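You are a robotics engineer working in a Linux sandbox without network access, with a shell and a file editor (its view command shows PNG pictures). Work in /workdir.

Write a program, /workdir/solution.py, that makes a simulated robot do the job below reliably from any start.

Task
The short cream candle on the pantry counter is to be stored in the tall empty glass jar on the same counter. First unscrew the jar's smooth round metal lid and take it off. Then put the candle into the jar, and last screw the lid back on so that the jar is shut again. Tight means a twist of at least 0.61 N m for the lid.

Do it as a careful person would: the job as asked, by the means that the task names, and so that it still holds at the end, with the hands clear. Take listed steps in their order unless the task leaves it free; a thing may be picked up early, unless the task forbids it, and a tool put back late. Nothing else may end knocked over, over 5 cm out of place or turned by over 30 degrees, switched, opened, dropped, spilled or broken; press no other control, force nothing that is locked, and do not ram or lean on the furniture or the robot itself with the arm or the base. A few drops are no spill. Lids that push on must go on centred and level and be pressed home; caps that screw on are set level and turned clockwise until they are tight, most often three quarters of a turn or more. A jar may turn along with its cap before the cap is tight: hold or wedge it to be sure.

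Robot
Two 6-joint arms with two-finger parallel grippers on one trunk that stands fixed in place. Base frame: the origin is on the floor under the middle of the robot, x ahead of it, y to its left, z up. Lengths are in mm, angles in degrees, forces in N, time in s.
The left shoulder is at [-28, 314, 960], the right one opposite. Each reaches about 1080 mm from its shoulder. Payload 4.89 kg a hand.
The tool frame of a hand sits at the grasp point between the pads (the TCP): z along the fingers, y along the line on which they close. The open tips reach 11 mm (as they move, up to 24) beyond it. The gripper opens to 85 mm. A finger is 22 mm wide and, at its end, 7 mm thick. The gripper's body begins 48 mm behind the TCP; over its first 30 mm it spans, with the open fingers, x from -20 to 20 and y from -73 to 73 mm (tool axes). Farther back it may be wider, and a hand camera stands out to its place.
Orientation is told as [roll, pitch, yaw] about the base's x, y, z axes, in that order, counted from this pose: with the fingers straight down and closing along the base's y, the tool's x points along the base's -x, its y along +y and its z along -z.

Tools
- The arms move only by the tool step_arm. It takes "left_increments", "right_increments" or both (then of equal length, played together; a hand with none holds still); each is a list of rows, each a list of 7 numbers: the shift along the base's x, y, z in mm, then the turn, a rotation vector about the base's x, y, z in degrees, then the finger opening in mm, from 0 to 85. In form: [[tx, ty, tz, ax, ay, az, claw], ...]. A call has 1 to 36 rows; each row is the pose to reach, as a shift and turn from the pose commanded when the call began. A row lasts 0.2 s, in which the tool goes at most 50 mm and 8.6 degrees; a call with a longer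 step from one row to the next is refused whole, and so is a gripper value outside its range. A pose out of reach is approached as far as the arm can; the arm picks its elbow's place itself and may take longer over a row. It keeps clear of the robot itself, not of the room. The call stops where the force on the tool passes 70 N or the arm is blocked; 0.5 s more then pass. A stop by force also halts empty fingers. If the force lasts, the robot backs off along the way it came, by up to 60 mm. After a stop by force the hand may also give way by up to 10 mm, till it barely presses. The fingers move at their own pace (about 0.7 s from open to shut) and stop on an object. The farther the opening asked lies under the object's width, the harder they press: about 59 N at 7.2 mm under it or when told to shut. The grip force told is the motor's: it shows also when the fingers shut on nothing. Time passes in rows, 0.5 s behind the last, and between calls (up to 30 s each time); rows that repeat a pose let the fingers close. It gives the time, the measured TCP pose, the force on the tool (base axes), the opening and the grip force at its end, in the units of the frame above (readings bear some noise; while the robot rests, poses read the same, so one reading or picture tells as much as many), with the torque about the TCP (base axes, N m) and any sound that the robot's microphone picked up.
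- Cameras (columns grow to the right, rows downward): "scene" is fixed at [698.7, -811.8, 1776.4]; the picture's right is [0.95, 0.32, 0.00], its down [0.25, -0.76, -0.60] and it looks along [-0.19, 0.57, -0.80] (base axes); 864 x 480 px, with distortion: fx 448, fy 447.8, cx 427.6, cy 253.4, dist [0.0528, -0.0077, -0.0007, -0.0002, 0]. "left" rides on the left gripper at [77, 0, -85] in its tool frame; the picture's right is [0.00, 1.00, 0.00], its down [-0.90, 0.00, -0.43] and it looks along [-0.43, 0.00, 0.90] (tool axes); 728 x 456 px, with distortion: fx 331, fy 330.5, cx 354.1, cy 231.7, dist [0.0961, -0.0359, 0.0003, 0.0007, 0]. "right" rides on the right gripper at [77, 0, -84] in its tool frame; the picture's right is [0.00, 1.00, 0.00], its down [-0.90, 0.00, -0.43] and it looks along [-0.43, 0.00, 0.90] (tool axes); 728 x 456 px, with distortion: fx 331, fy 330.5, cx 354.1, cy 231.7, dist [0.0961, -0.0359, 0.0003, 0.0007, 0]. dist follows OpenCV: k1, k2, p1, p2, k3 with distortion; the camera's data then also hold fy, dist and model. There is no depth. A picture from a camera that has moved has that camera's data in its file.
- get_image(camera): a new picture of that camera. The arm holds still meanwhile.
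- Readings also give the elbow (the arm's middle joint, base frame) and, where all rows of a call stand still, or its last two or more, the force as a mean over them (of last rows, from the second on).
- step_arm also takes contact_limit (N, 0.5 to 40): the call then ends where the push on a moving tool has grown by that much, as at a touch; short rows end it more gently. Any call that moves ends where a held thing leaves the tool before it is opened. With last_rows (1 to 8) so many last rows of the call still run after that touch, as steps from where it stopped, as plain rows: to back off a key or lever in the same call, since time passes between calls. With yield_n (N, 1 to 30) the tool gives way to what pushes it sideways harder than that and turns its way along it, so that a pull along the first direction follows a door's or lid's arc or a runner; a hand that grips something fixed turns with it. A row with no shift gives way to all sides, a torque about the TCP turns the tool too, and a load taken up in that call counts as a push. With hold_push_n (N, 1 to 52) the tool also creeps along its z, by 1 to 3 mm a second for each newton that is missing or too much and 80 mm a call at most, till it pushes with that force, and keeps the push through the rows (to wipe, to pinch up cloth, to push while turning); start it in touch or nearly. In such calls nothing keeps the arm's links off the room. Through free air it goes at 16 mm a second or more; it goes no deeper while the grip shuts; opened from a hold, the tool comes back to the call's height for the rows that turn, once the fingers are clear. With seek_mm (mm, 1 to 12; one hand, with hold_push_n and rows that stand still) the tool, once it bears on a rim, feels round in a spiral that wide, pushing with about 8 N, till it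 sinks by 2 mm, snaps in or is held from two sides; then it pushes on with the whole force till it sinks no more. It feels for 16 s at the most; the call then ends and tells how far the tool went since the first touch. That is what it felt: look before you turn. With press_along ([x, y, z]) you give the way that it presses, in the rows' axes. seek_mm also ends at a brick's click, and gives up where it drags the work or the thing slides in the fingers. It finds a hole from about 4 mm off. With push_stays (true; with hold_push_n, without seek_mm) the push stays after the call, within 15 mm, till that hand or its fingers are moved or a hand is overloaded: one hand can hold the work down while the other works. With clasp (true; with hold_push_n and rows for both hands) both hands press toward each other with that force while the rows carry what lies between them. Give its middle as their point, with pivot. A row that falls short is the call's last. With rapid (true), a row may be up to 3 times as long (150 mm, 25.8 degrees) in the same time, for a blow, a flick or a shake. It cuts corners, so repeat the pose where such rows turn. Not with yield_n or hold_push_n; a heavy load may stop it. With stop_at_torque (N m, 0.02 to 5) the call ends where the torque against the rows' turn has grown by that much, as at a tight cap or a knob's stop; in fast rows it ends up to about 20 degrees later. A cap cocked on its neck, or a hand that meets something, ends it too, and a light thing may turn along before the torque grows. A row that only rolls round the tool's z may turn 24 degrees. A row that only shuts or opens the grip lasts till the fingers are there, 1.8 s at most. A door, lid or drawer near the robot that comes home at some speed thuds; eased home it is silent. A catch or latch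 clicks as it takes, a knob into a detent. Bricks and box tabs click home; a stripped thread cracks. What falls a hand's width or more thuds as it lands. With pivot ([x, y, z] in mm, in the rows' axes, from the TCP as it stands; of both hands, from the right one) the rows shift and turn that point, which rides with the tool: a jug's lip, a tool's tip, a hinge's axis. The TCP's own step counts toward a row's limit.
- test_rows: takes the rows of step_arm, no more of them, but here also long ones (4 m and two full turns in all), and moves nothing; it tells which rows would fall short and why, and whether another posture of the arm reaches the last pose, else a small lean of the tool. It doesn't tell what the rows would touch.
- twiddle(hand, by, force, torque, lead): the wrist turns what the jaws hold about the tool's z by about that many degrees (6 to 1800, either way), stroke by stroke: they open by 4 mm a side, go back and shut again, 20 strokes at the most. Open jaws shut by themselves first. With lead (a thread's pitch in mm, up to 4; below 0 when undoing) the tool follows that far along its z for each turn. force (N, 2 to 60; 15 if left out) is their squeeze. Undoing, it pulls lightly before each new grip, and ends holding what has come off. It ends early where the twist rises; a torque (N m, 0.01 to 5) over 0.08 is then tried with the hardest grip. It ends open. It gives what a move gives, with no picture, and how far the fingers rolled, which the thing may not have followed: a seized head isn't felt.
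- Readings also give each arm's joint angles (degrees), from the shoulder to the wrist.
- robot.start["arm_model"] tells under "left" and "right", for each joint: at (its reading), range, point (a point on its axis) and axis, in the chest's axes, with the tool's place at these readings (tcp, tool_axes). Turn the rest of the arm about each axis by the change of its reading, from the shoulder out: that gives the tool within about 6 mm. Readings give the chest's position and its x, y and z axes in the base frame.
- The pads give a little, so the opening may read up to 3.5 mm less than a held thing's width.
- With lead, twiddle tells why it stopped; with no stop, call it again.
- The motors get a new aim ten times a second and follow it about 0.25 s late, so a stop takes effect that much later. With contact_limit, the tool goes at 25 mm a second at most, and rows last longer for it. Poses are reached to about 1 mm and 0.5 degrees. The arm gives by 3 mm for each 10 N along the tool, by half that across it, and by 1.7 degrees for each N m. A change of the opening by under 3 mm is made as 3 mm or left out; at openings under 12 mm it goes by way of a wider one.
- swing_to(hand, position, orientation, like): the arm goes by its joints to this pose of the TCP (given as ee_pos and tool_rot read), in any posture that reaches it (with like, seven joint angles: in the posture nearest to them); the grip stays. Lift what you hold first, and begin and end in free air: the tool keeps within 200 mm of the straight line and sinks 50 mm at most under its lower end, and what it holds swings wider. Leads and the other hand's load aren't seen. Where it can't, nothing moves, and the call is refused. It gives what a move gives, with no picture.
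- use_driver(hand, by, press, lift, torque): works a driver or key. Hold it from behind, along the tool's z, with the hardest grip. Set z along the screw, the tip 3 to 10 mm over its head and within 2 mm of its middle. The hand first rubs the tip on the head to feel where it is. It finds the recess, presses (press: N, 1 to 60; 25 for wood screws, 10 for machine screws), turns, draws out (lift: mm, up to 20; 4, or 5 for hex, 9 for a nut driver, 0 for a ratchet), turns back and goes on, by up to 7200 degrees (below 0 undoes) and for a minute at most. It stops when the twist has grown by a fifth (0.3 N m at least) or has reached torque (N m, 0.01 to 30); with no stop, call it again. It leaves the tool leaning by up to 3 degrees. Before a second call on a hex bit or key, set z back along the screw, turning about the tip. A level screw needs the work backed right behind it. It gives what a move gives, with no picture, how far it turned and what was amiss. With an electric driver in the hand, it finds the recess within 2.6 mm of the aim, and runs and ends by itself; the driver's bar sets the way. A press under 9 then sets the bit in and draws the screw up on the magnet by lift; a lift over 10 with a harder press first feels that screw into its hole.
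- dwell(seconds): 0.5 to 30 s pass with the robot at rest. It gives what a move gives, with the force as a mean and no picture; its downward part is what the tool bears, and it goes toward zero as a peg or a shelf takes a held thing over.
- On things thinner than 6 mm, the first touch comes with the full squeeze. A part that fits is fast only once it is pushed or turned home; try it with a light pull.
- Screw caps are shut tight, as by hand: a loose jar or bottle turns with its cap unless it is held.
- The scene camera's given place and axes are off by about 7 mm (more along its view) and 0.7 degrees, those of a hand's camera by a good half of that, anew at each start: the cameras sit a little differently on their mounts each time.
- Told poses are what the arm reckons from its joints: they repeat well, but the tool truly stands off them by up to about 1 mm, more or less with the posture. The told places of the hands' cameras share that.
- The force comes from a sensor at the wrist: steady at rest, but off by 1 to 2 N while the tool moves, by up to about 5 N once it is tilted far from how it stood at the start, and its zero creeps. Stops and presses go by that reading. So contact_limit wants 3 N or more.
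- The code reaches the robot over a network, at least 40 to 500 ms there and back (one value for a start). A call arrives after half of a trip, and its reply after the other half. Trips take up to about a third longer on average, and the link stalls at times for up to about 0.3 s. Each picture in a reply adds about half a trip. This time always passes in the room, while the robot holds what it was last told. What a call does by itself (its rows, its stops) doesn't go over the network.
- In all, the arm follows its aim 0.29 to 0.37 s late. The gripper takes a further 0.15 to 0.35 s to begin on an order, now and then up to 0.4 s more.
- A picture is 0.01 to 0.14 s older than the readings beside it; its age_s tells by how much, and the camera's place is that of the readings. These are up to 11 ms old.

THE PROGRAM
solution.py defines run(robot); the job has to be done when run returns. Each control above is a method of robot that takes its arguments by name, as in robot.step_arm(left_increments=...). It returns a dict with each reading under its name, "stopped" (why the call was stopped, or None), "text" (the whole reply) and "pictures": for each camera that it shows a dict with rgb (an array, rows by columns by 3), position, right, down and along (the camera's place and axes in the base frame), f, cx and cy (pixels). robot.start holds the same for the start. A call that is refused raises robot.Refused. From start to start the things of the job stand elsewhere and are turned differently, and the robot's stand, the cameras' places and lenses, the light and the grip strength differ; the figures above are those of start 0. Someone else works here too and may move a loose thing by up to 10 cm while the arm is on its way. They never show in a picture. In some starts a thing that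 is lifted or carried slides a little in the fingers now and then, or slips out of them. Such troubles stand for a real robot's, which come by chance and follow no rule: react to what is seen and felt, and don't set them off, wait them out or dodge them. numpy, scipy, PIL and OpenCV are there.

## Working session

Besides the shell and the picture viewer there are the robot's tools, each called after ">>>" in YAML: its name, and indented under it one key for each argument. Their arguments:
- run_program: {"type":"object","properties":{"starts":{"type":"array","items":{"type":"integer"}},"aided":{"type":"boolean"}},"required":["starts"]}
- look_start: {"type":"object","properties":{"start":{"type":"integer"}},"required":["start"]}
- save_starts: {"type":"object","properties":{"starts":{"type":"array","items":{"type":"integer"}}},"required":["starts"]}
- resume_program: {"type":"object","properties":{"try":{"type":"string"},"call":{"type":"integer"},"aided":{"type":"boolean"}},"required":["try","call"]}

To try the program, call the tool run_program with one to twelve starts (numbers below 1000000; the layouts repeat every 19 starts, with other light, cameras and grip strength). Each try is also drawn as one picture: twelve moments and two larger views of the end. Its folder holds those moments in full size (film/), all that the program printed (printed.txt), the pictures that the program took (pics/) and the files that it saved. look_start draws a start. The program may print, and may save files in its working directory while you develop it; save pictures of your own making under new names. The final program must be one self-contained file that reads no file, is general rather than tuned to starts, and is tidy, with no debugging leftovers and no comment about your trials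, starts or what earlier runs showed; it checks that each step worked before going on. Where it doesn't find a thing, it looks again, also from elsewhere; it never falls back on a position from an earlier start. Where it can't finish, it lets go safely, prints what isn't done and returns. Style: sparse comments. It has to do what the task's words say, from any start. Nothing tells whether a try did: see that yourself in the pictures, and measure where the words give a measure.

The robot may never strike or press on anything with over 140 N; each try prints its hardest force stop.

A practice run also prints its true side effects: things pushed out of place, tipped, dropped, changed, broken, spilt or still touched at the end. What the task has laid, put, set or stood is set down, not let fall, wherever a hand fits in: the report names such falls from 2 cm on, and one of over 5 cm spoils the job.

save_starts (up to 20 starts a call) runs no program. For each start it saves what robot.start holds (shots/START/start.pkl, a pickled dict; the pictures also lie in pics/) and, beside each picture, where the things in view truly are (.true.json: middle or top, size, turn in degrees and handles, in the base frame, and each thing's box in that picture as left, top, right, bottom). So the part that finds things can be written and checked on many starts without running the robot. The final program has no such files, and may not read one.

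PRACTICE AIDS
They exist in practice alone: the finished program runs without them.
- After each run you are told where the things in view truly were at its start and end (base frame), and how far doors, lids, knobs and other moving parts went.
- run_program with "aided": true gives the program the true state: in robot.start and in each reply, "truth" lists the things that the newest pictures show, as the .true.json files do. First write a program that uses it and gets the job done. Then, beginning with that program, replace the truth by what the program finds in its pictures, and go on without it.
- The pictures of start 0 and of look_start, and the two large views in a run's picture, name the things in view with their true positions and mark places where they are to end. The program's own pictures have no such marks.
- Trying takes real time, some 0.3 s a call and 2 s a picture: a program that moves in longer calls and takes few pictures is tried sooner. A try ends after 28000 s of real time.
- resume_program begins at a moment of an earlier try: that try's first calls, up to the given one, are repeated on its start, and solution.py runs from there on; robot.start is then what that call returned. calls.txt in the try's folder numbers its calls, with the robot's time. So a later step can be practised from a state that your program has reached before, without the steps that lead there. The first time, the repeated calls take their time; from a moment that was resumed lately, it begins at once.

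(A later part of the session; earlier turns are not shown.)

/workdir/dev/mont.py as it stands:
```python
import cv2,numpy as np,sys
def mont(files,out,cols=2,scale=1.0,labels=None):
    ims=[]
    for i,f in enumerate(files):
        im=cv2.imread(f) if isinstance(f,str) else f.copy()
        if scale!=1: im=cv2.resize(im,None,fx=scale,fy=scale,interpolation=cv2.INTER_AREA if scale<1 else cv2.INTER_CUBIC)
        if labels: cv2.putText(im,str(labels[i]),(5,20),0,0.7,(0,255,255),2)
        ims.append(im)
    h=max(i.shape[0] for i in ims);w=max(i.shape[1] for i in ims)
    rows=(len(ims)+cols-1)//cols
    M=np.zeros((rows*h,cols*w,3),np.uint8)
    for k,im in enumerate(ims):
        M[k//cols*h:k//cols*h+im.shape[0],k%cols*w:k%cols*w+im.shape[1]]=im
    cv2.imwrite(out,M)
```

View /workdir/dev/m0.jpg

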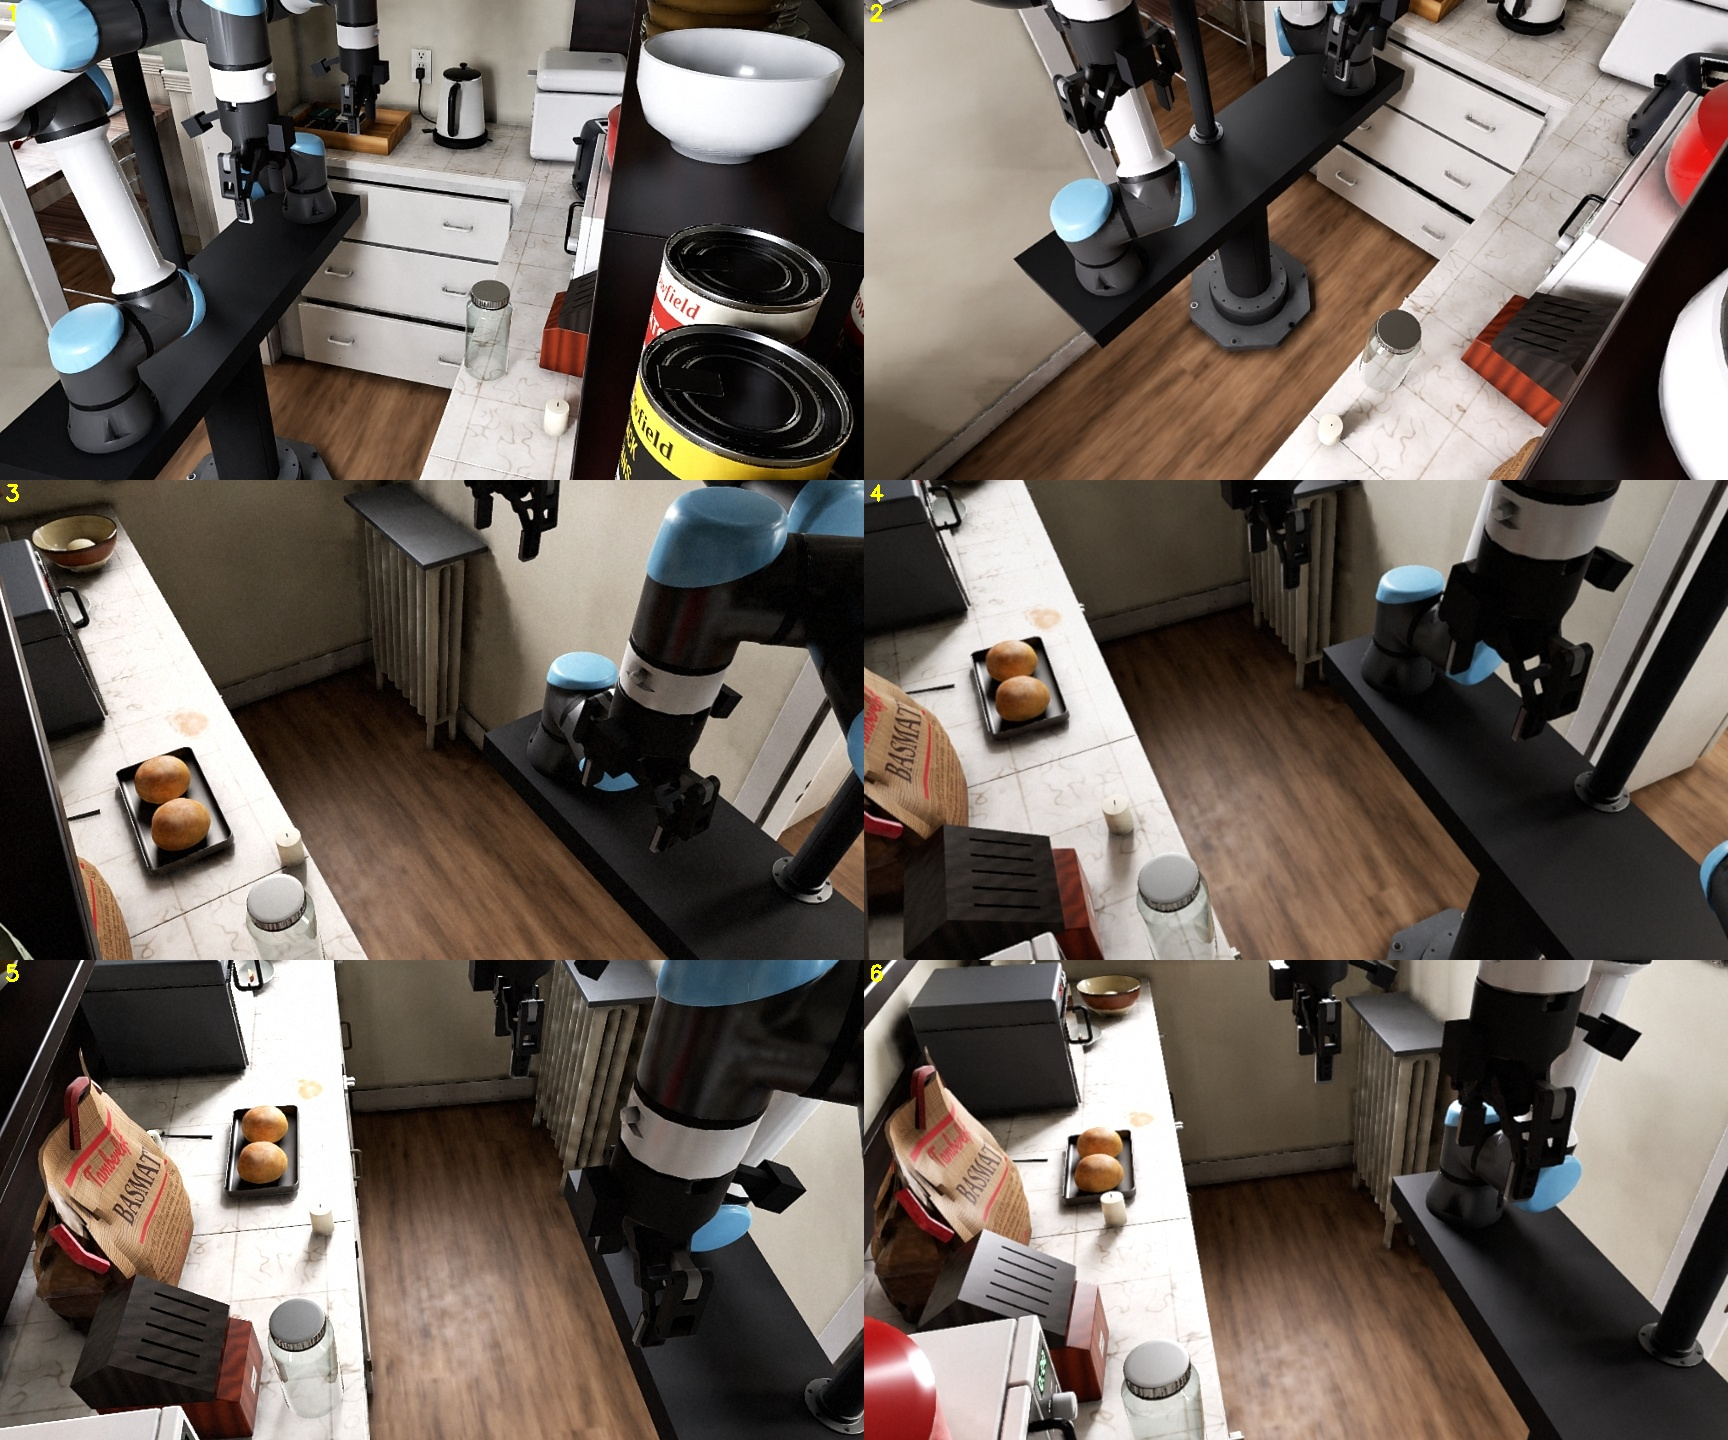

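View /workdir/dev/m1.jpg

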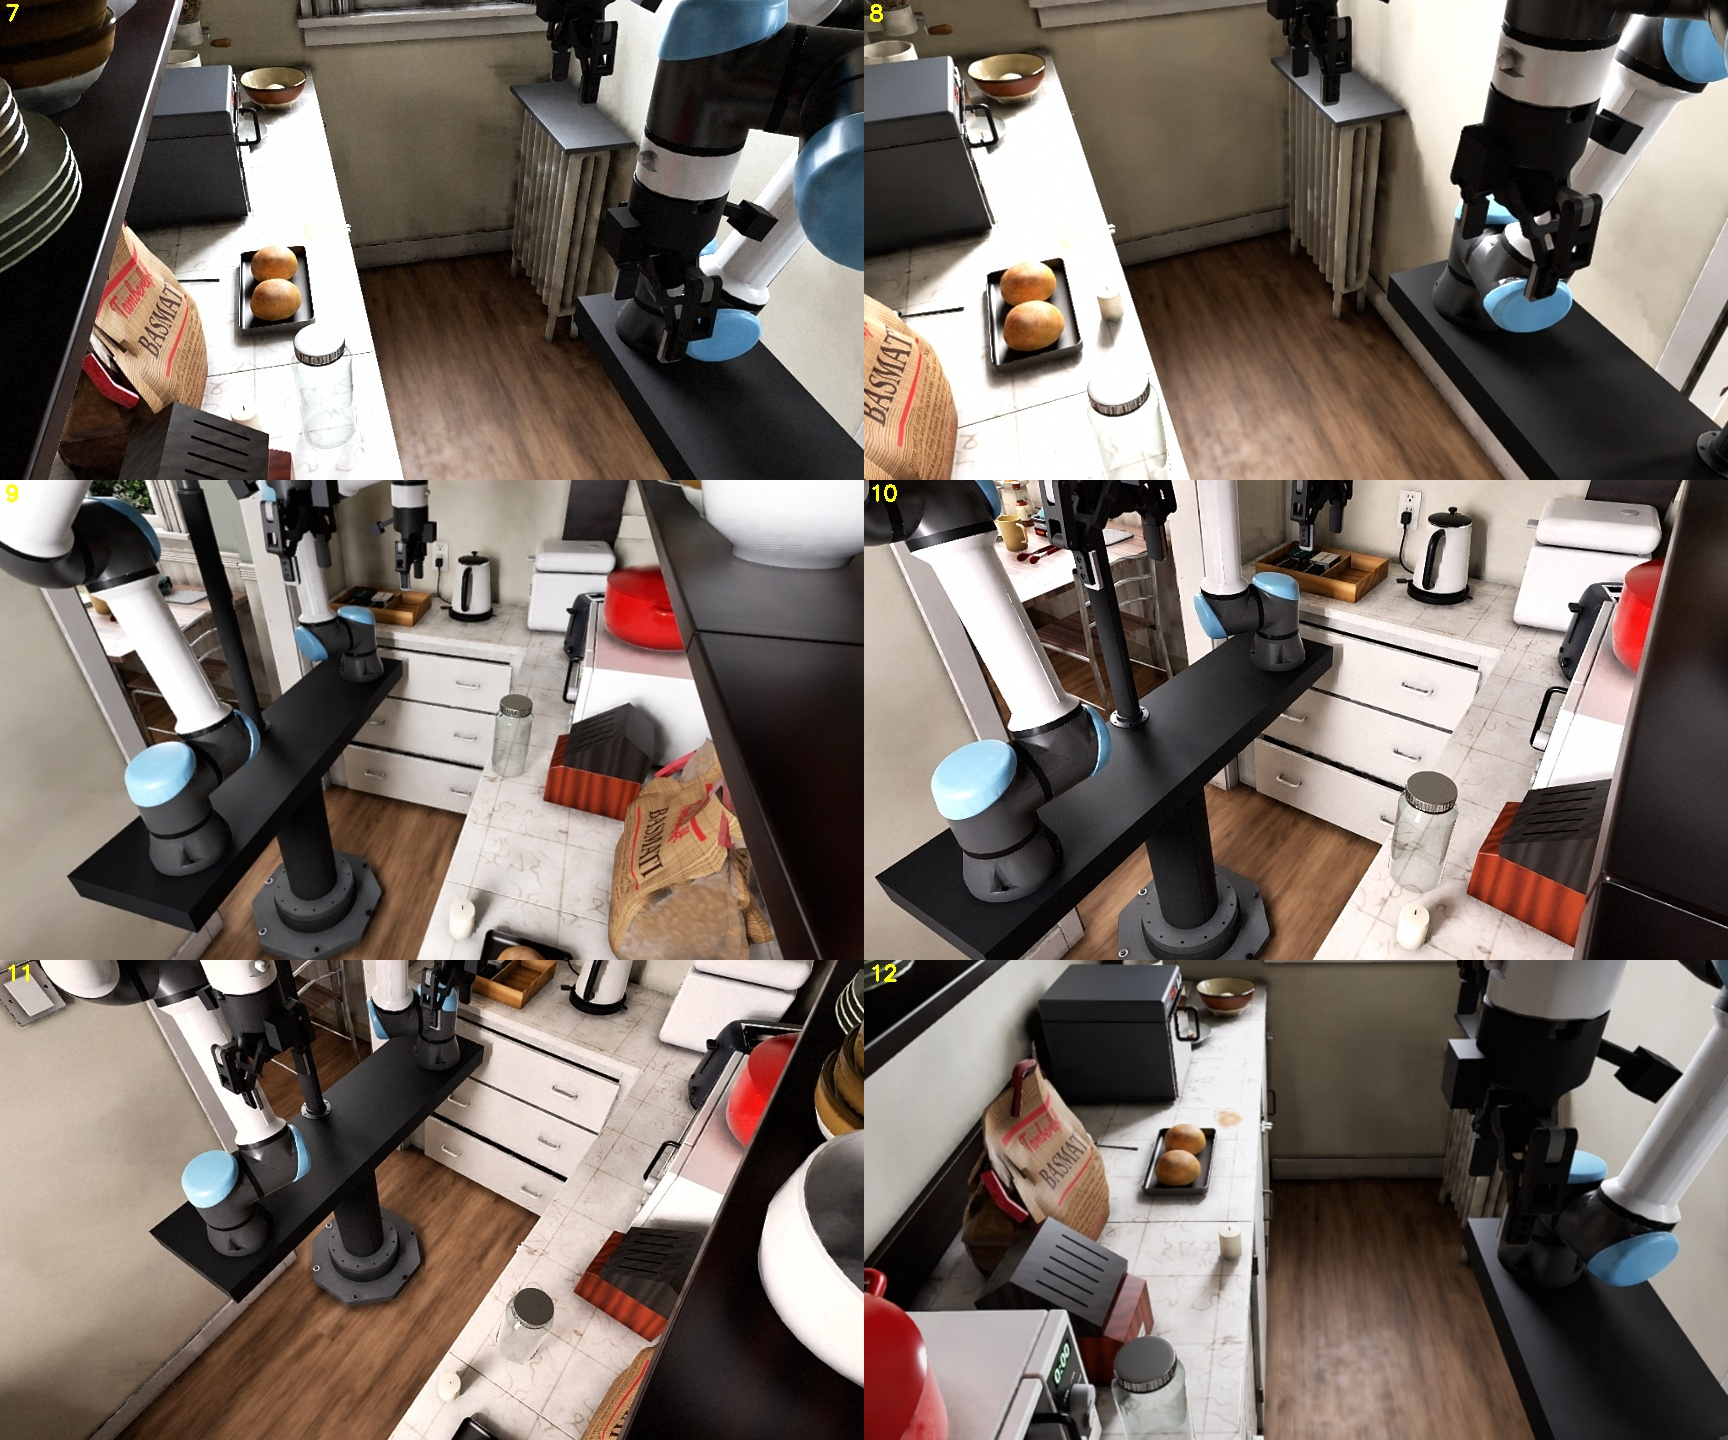

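View /workdir/dev/m2.jpg

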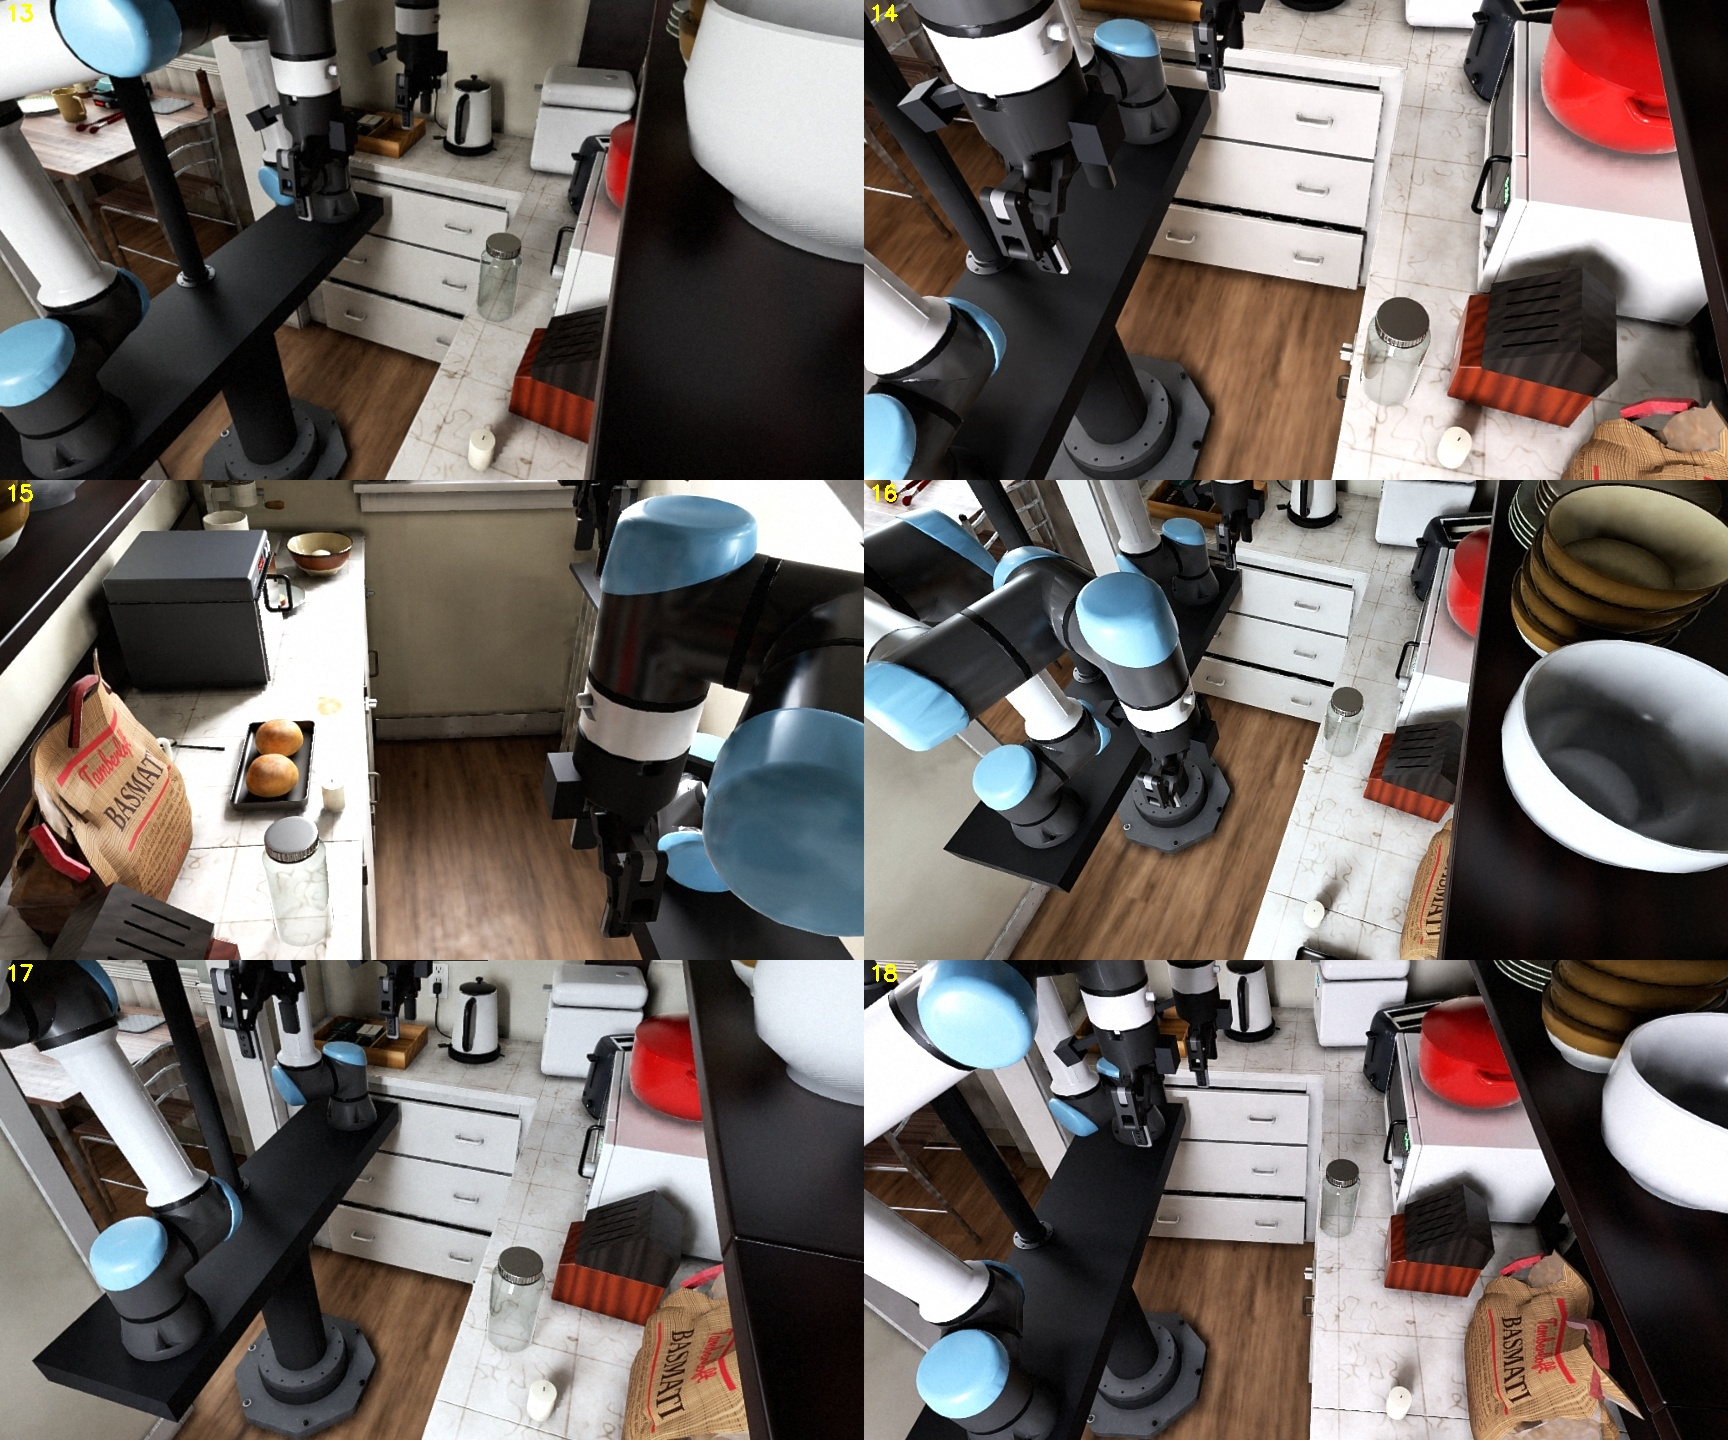

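```bash
cd /workdir/dev; cat > kin.py <<'E'
import numpy as np,pickle,json
from scipy.spatial.transform import Rotation as Rot
from scipy.optimize import least_squares
def load(s): return pickle.load(open(f'/workdir/shots/{s}/start.pkl','rb'))
def truth(s):
    T={}
    for c in ('scene','left','right'):
        for t in json.load(open(f'/workdir/shots/{s}/pics/000_{c}.true.json'))['things']: T[t['name']]=t
    return T
def fk(m,q):
    R=np.eye(3);t=np.zeros(3);pts=[]
    for i in range(7):
        p=np.array(m['point'][i]);a=np.array(m['axis'][i])
        pts.append(R@p+t+[0,0,960])
        if np.linalg.norm(a)<.5: continue
        r=Rot.from_rotvec(a/np.linalg.norm(a)*np.radians(q[i]-m['at'][i])).as_matrix()
        t=t+R@(p-r@p);R=R@r
    return R@np.array(m['tcp'])+t+[0,0,960],R@np.array(m['tool_axes']).T,np.array(pts)
def ik(m,p,R,q0):
    idx=[0,1,3,4,5,6]
    def f(x):
        q=np.zeros(7);q[idx]=x
        P,Q,_=fk(m,q)
        return np.r_[P-p,Rot.from_matrix(Q@R.T).as_rotvec()*300]
    r=least_squares(f,np.array(q0,float)[idx])
    q=np.zeros(7);q[idx]=r.x
    return q,np.abs(r.fun).max()
def side(yaw,pitch=0):
    z=np.array([np.cos(np.radians(yaw))*np.cos(np.radians(pitch)),np.sin(np.radians(yaw))*np.cos(np.radians(pitch)),-np.sin(np.radians(pitch))])
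    y=np.array([np.sin(np.radians(yaw)),-np.cos(np.radians(yaw)),0])
    return np.c_[np.cross(y,z),y,z]
E
python3 -c "
from kin import *
np.set_printoptions(precision=0,suppress=True,linewidth=200)
m=load(0)['arm_model']['left']
print(fk(m,m['at']))
rng=np.random.default_rng(0)
for j in ([659,-181],[754,-309],[658,93]):
  for yaw in (-20,-45):
    print(j,yaw)
    S=[]
    for k in range(25):
        q0=[40,30,0,70,rng.uniform(-66,273),rng.uniform(-170,170),rng.uniform(-170,170)]
        q,e=ik(m,np.array(j+[970]),side(yaw),q0)
        q=(q+180)%360-180
        if q[4]<-66:q[4]+=360
        if e<.5 and q[3]>0 and abs(q[0])<100 and not any(np.abs(q-s).max()<1 for s in S): S.append(q);print('  ',q,fk(m,q)[2][3:].ravel())
"

```

```text
(array([ 387.,  -28., 1240.]), array([[-1.,  0., -0.],
       [ 0.,  1., -0.],
       [ 0., -0., -1.]]), array([[  60.,  420.,  960.],
       [ -28.,  314.,  960.],
       [ -28.,  314.,  960.],
       [ 101.,  377., 1381.],
       [ 392.,  134., 1482.],
       [ 310.,   36., 1482.],
       [ 387.,  -28., 1382.]]))
[659, -181] -20
   [  42.   61.    0.   79.  230.  112. -180.] [ 329.  166. 1169.  517.   -4.  870.  432.  -98.  870.  526. -132.  970.]
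   [  42.   43.    0.   78.   31. -112.    0.] [ 268.  221. 1273.  517.   -4. 1070.  432.  -98. 1070.  526. -132.  970.]
[659, -181] -45
   [  32.   58.    0.   86.  234.   77. -180.] [ 360.  221. 1186.  556.   97.  870.  488.  -10.  870.  559.  -81.  970.]
   [ 32.  39.   0.  85.  34. -77.   0.] [ 282.  271. 1290.  556.   97. 1070.  488.  -10. 1070.  559.  -81.  970.]
[754, -309] -20
   [  44.   69.    0.   28.    6. -114.    0.] [ 338.  137. 1114.  616. -136. 1070.  527. -226. 1070.  621. -260.  970.]
   [  44.   83.    0.   29.  202.  115. -180.] [ 356.  120. 1015.  616. -136.  870.  527. -226.  870.  621. -260.  970.]
[754, -309] -45
   [  37.   76.    0.   44.  210.   82. -180.] [ 386.  168. 1064.  659.  -36.  870.  583. -138.  870.  654. -209.  970.]
   [ 37.  61.   0.  43.  14. -82.   0.] [ 354.  192. 1165.  659.  -36. 1070.  583. -138. 1070.  654. -209.  970.]
[658, 93] -20
   [  16.   48.    0.  116.  254.   86. -180.] [ 360.  328. 1246.  465.  298.  870.  431.  176.  870.  525.  142.  970.]
   [ 16.  21.   0. 115.  47. -86.   0.] [ 207.  371. 1356.  465.  298. 1070.  431.  176. 1070.  525.  142.  970.]
[658, 93] -45
   [  3.  23.   0. 114.  46. -48.  -0.] [ 222.  405. 1353.  493.  391. 1070.  487.  264. 1070.  558.  193.  970.]
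   [   3.   48.    0.  114.  253.   48. -180.] [ 376.  397. 1244.  493.  391.  870.  487.  264.  870.  558.  193.  970.]
```

```bash
cd /workdir/dev; python3 -c "
from mont import *
a=cv2.imread('../shots/14/pics/000_scene.png')[0:300,0:300]
b=cv2.imread('../shots/14/pics/000_scene.png')[280:480,460:660]
c=cv2.imread('../shots/1/pics/000_scene.png')[0:240,160:400]
d=cv2.imread('../shots/1/pics/000_scene.png')[260:460,420:620]
mont([cv2.resize(x,(700,700),interpolation=cv2.INTER_CUBIC) for x in (a,b,c,d)],'m.jpg')
"
```

```text
(no output)
```

View /workdir/dev/m.jpg

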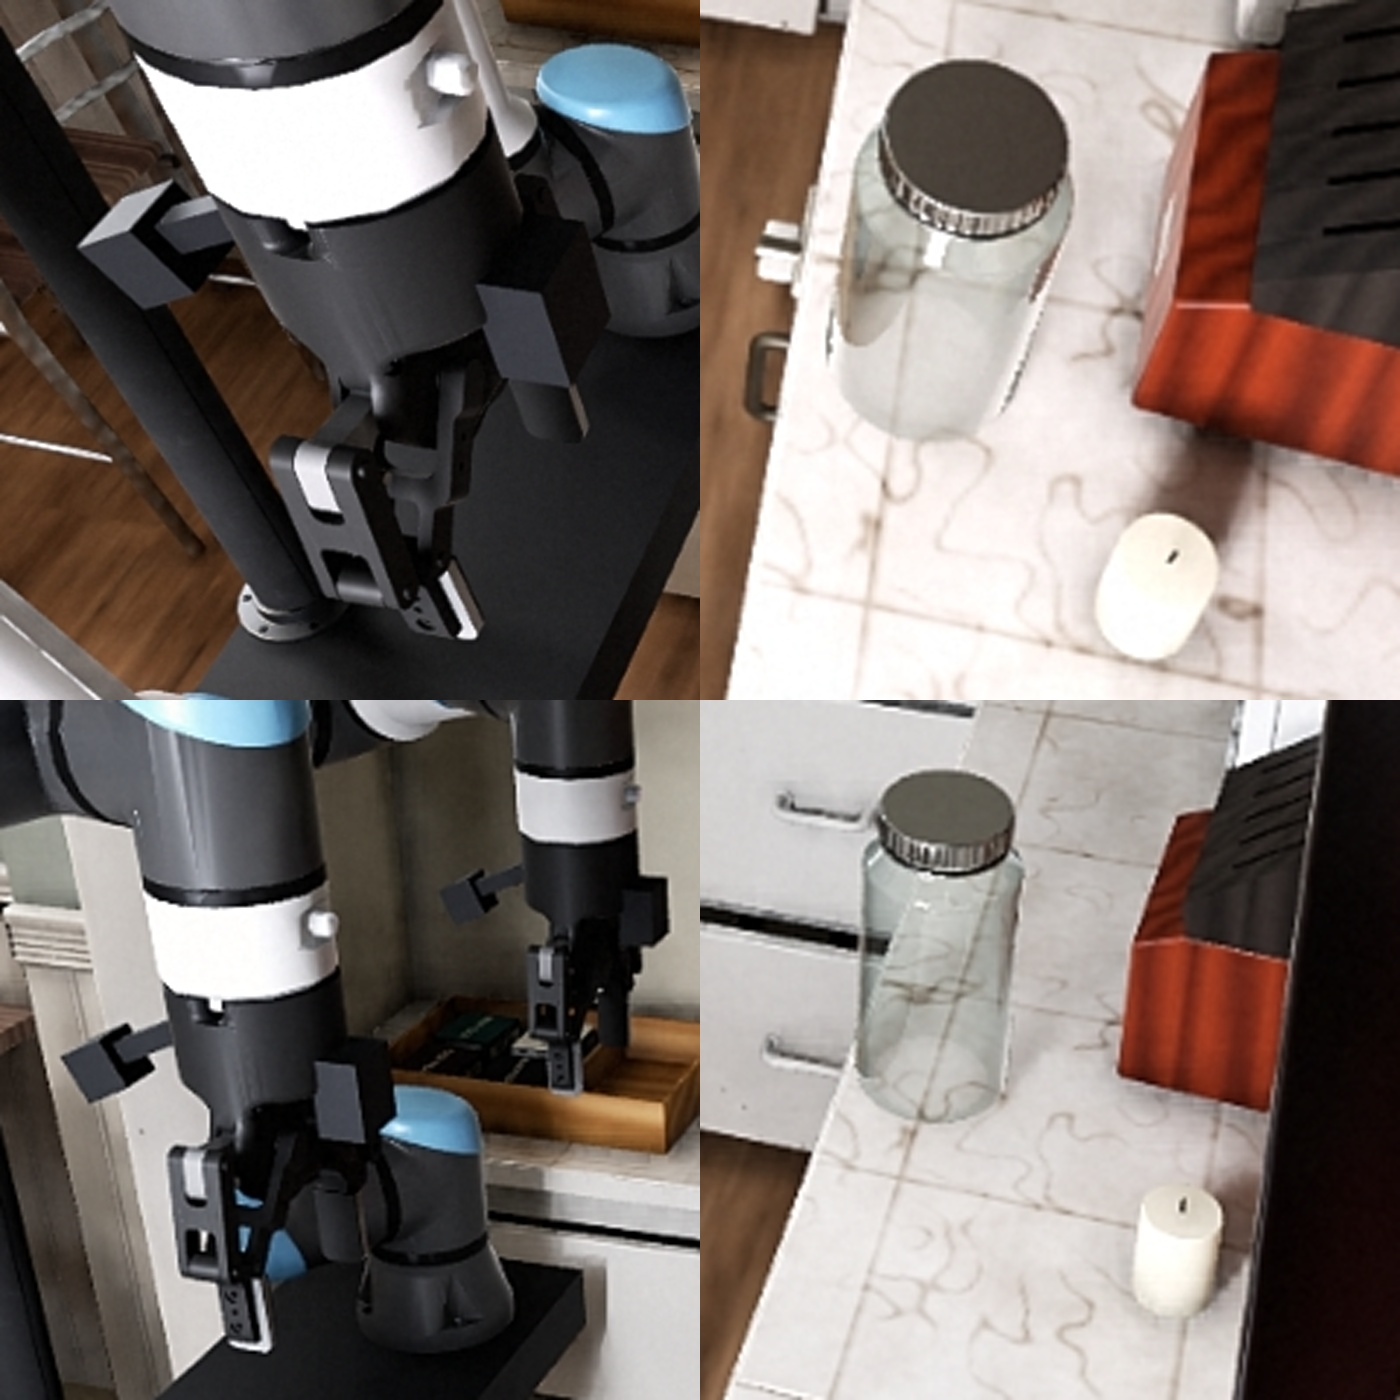

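```bash
cd /workdir/dev; cat >> kin.py <<'E'
import cv2
def Kof(c): return np.array([[c['f'],0,c['cx']],[0,c['fy'],c['cy']],[0,0,1.]])
def Rof(c): return np.array([c['right'],c['down'],c['along']],float)
def ray(c,uv):
    n=cv2.undistortPoints(np.array(uv,float).reshape(-1,1,2),Kof(c),np.array(c['dist'],float)).reshape(-1,2)
    return np.c_[n,np.ones(len(n))]@Rof(c)
def onz(c,uv,z):
    d=ray(c,uv);p=np.array(c['position'])
    return p+d*((z-p[2])/d[:,2])[:,None]
def proj(c,P):
    q=(np.asarray(P,float)-c['position'])@Rof(c).T
    x=q[...,0]/q[...,2];y=q[...,1]/q[...,2];r=x*x+y*y
    k1,k2,p1,p2,k3=c['dist'];g=1+r*(k1+r*(k2+r*k3))
    return np.stack([c['f']*(x*g+2*p1*x*y+p2*(r+2*x*x))+c['cx'],c['fy']*(y*g+p1*(r+2*y*y)+2*p2*x*y)+c['cy']],-1)
def ortho(c,z=875,xr=(520,1150),yr=(-950,450),s=1.5):
    X,Y=np.meshgrid(np.arange(xr[1],xr[0],-s),np.arange(yr[1],yr[0],-s),indexing='ij')
    uv=proj(c,np.stack([X,Y,np.full_like(X,z)],-1)).astype(np.float32)
    return cv2.remap(c['rgb'][...,::-1].copy(),uv[...,0],uv[...,1],cv2.INTER_LINEAR)
E
python3 -c "
from kin import *
np.set_printoptions(precision=0,suppress=True,linewidth=200)
D={0:([(410,478),(470,285)],[(652,150),(636,400)]),1:([(420,478),(460,375)],[(612,100),(575,450)]),7:([(402,478),(312,70)],[(160,30),(27,470)]),9:([(420,478),(470,330)],[(660,60),(830,470)]),12:([(400,470),(401,50)],[(165,5),(5,110)]),15:([(374,470),(366,60)],[(160,10),(5,160)]),18:([(448,470),(452,200)],[(612,15),(860,445)])}
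A=[];b=[]
for s,(e,sh) in D.items():
    c=load(s)['pictures']['scene'];E=onz(c,e,875);print(s,E.ravel())
    for d in ray(c,sh):
        p=c['position'];n=np.array([d[2],-d[0]]);n/=np.linalg.norm(n)
        A.append(n);b.append(n@[p[0]-E[:,0].mean(),p[2]])
        print('    ',[ (z,round(p[0]+d[0]*(z-p[2])/d[2]-E[:,0].mean())) for z in (1350,1400,1450,1500)])
"

```

```text
0 [ 616. -663.  875.  611. -227.  875.]
     [(1350, 228), (1400, 211), (1450, 194), (1500, 178)]
     [(1350, 226), (1400, 209), (1450, 193), (1500, 176)]
1 [ 653. -475.  875.  657. -238.  875.]
     [(1350, 191), (1400, 192), (1450, 194), (1500, 195)]
     [(1350, 210), (1400, 209), (1450, 208), (1500, 207)]
7 [  610.  -141.   875.   598. -1796.   875.]
     [(1350, 267), (1400, 240), (1450, 213), (1500, 186)]
     [(1350, 260), (1400, 234), (1450, 208), (1500, 182)]
9 [ 608. -547.  875.  604. -216.  875.]
     [(1350, 258), (1400, 227), (1450, 196), (1500, 165)]
     [(1350, 266), (1400, 233), (1450, 200), (1500, 166)]
12 [  573.     2.   875.   597. -1539.   875.]
     [(1350, 289), (1400, 224), (1450, 159), (1500, 94)]
     [(1350, 333), (1400, 260), (1450, 186), (1500, 112)]
15 [  589.  -200.   875.   605. -1827.   875.]
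     [(1350, 300), (1400, 245), (1450, 190), (1500, 134)]
     [(1350, 323), (1400, 264), (1450, 205), (1500, 146)]
18 [ 610. -438.  875.  600.  243.  875.]
     [(1350, 274), (1400, 239), (1450, 203), (1500, 168)]
     [(1350, 322), (1400, 280), (1450, 239), (1500, 198)]
```

```bash
cd /workdir; cat > dev/base.py <<'E'
import numpy as np, cv2, pickle, time
from scipy.spatial.transform import Rotation as Rot
DOWN=np.diag([-1.,1,-1])
def down(yaw=0,pitch=0): return Rot.from_euler('xyz',[0,pitch,yaw],degrees=True).as_matrix()@DOWN
def side(yaw,pitch=0):
    a,b=np.radians([yaw,pitch])
    z=np.array([np.cos(a)*np.cos(b),np.sin(a)*np.cos(b),-np.sin(b)]);y=np.array([np.sin(a),-np.cos(a),0])
    return np.c_[np.cross(y,z),y,z]
def rpy(R): return Rot.from_matrix(R@DOWN).as_euler('xyz',degrees=True).tolist()
class B:
    def __init__(s,robot):
        s.r=robot;s.last=robot.start;s.claw={h:min(85,robot.start[h+'_gripper_width']) for h in('left','right')};s.shots=[];s.T={};s.note(robot.start,'start')
    def note(s,rep,tag):
        if 'left_ee_pos' in rep: s.last=rep
        if rep.get('truth'):
            t=rep['truth']
            for x in (t['things'] if isinstance(t,dict) else t): s.T[x['name']]=x
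        print('==',tag,'pics',list((rep.get('pictures') or {})),'stopped',rep.get('stopped'));print('   ',' | '.join(l for l in rep['text'].split('\n') if not any(k in l for k in('chest','elbow'))))
        return rep
    def pose(s,h): return np.array(s.last[h+'_ee_pos']),Rot.from_euler('xyz',s.last[h+'_tool_rot'],degrees=True).as_matrix()@DOWN
    def rows(s,h,p=None,R=None,claw=None,v=40,w=8,hold=0):
        p0,R0=s.pose(h)
        d=np.zeros(3) if p is None else np.array(p)-p0
        a=np.zeros(3) if R is None else Rot.from_matrix(R@R0.T).as_rotvec(degrees=True)
        if claw is not None: s.claw[h]=claw
        n=int(max(1,np.ceil(np.linalg.norm(d)/v),np.ceil(np.linalg.norm(a)/w)))
        return [list(map(float,np.r_[d*min(1,k/n),a*min(1,k/n),s.claw[h]])) for k in range(1,n+1+hold)]
    def go(s,h,p=None,R=None,claw=None,v=40,w=8,hold=0,**kw):
        return s.note(s.r.step_arm(**{h+'_increments':s.rows(h,p,R,claw,v,w,hold)},**kw),f'go {h} {p} {kw}')
    def by(s,h,d=(0,0,0),a=(0,0,0),claw=None,v=40,w=8,hold=0,**kw):
        d=np.array(d,float);a=np.array(a,float)
        if claw is not None: s.claw[h]=claw
        n=int(max(1,np.ceil(np.linalg.norm(d)/v),np.ceil(np.linalg.norm(a)/w)))
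        rows=[list(map(float,np.r_[d*min(1,k/n),a*min(1,k/n),s.claw[h]])) for k in range(1,n+1+hold)]
        return s.note(s.r.step_arm(**{h+'_increments':rows},**kw),f'by {h} {d} {a} {claw} {kw}')
    def pic(s,c,tag=''):
        rep=s.r.get_image(camera=c)
        if not s.shots: print({k:(v if k!='pictures' else list(v)) for k,v in rep.items()})
        s.note(rep,'pic '+c+tag)
        s.shots.append(dict(cam=c,tag=tag,pic=rep['pictures'][c],truth=dict(s.T),read={k:v for k,v in s.last.items() if k not in('pictures','text')}))
        pickle.dump(s.shots,open('shots.pkl','wb'))
        return rep['pictures'][c]
E
cat dev/base.py - > solution.py <<'E'
def run(robot):
    b=B(robot)
    J=np.array(b.T['empty jar']['centre']);C=np.array(b.T['candle']['centre'])
    b.go('left',[580,150,1220],down(0));b.pic('left')
    b.go('left',[450,300,1240],down(0))
    b.go('right',[580,-500,1220],down(0));b.pic('right')
    b.go('right',[580,-250,1220],down(0));b.pic('right')
    b.go('right',[J[0],J[1],1150],down(0));b.pic('right')
    b.go('right',[J[0],J[1],1090],down(0));b.pic('right')
    b.go('right',[J[0],J[1],1090],down(90));b.pic('right')
    b.go('right',[J[0],J[1],1090],down(0))
    b.go('right',[C[0],C[1],1090],down(0));b.pic('right')
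    b.go('right',[C[0],C[1],980],down(0));b.pic('right')
    b.go('right',[C[0],C[1],1150],down(0))
    yaw=-35
    R=side(yaw);P=np.r_[J[:2],1100]-R[:,2]*200
    try:
        b.note(robot.swing_to(hand='left',position=P.tolist(),orientation=rpy(R),like=[35,30,0,100,40,-90,0]),'swing')
    except robot.Refused as e:
        print('refused',e);return
    b.pic('left');b.pic('scene')
    b.go('left',np.r_[J[:2],975]-R[:,2]*200,R);b.pic('left')
    b.go('left',np.r_[J[:2],975]-R[:,2]*70,R);b.pic('left');b.pic('scene')
    b.go('left',np.r_[J[:2],975],R,v=5,contact_limit=6);b.pic('left');b.pic('scene')
    b.by('left',claw=0,hold=3);b.pic('left')
E
```

```text
(no output)
```

>>> run_program:
  starts: [0]
  aided: true

```text
start 0: the program ran to its end; ended at 45 s after 32 calls; force stops 0; side effects: spare jar is still touched; picture: runs/002_start0/film.png
truly, at the start (base frame, mm): empty jar middle [659.0, -181.0, 962.0], turned 99.0 degrees; candle middle [632.0, -586.0, 901.0], turned 121.0 degrees; lid middle [659.0, -181.0, 1045.0], turned 99.0 degrees
truly, at the end (base frame, mm): empty jar middle [659.0, -181.0, 962.0], turned 99.0 degrees; candle middle [632.0, -586.0, 901.0], turned 121.0 degrees; lid middle [659.0, -181.0, 1046.0], turned 99.0 degrees; slotted wooden block middle [837.0, -90.0, 975.0], turned -94.0 degrees; bread roll middle [760.0, -545.0, 902.0]; bread roll middle [760.0, -655.0, 902.0]; microwave timer dial middle [769.0, 94.0, 1012.0], turned to 0.0 degrees (shut 0.0, open 180.0); roll pan middle [760.0, -600.0, 885.0], turned -90.0 degrees; rice sack middle [962.0, -344.0, 1034.0], turned -96.0 degrees; mug middle [971.0, -556.0, 921.0], turned -120.0 degrees; teaspoon middle [930.0, -670.0, 878.0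], turned -10.0 degrees
truly, parts that move: microwave timer dial turns from 0 (shut) to 180 (open) degrees: 0 at the start, 0 to 0 on the way, 0 at the end; microwave stop button slides from 0 (shut) to 3 (open) mm: -0 at the start, -0 to -0 on the way, -0 at the end; microwave start button slides from 0 (shut) to 3 (open) mm: -0 at the start, -0 to -0 on the way, -0 at the end; microwave door turns from 0 (shut) to 95 (open) degrees: 0 at the start, 0 to 0 on the way, 0 at the end; baking cupboard latch turns from 0 (shut) to 90 (open) degrees: -0 at the start, -0 to -0 on the way, -0 at the end
ft joints allow a turn about the tool's z of: [170.0, -170.0]
== pic left pics ['left'] stopped None
    taken
== go left [ 601.6593569  -140.84964946  975.        ] {} pics [] stopped None
    time_s: 37.4 | left_ee_pos: [602.0, -141.0, 974.8] | left_tool_rot: [5.1, 89.6, 150.3] | left_ft_force: [1.4, 1.8, -1.2] | left_ft_torque: [-0.11, -0.08, -0.26] | left_gripper_width: 85.3 | left_finger_force: 0.1 | left_joint angles: [36.6, 31.6, 0.0, 97.1, 38.3, -91.8, 0.1] | right_ee_pos: [632.0, -585.5, 1149.7] | right_tool_rot: [-0.2, -0.1, -0.1] | right_ft_force: [0.2, 0.6, 0.1] | right_ft_torque: [-0.1, 0.01, 0.01] | right_gripper_width: 85.3 | right_finger_force: 0.1 | right_joint angles: [-29.1, 12.0, 0.0, 75.7, 87.8, 90.1, -29.0] | left joints allow a turn about the tool's z of: [170.0, -170.0]
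== pic left pics ['left'] stopped None
    taken
== pic scene pics ['scene'] stopped None
    taken
== go left [ 659. -181.  975.] {'contact_limit': 6} pics [] stopped None
    time_s: 41.9 | left_ee_pos: [658.6, -181.1, 975.2] | left_tool_rot: [81.9, 89.7, -133.5] | left_ft_force: [1.2, 2.2, -1.6] | left_ft_torque: [-0.16, -0.13, -0.28] | left_gripper_width: 85.3 | left_finger_force: 0.0 | left_joint angles: [36.3, 39.1, 0.0, 84.1, 33.1, -90.9, 0.3] | right_ee_pos: [632.0, -585.4, 1149.8] | right_tool_rot: [-0.2, -0.1, -0.1] | right_ft_force: [-0.2, 0.6, 0.0] | right_ft_torque: [-0.1, -0.05, 0.0] | right_gripper_width: 85.3 | right_finger_force: 0.1 | right_joint angles: [-29.1, 12.0, 0.0, 75.7, 87.8, 90.1, -29.0] | left joints allow a turn about the tool's z of: [170.0, -170.0]
== pic left pics ['left'] stopped None
    taken
== pic scene pics ['scene'] stopped None
    taken
== by left [0. 0. 0.] [0. 0. 0.] 0 {} pics [] stopped None
    time_s: 44.8 | left_ee_pos: [658.5, -181.1, 975.4] | left_tool_rot: [-172.3, 89.9, -27.7] | left_ft_force: [1.7, 1.4, -1.4] | left_mean force: [1.41, 1.83, -1.38] | left_ft_torque: [-0.1, -0.13, -0.31] | left_gripper_width: 78.8 | left_finger_force: 57.9 | left_joint angles: [36.3, 39.1, 0.0, 84.2, 33.4, -90.8, 0.0] | right_ee_pos: [632.0, -585.4, 1149.8] | right_tool_rot: [-0.2, -0.1, -0.1] | right_ft_force: [0.1, 0.7, 0.1] | right_mean force: [-0.06, 0.58, 0.22] | right_ft_torque: [-0.11, 0.0, 0.0] | right_gripper_width: 85.3 | right_finger_force: 0.1 | right_joint angles: [-29.1, 12.0, 0.0, 75.7, 87.8, 90.1, -29.0] | left joints allow a turn about the tool's z of: [170.0, -170.0]
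== pic left pics ['left'] stopped None
    taken
```

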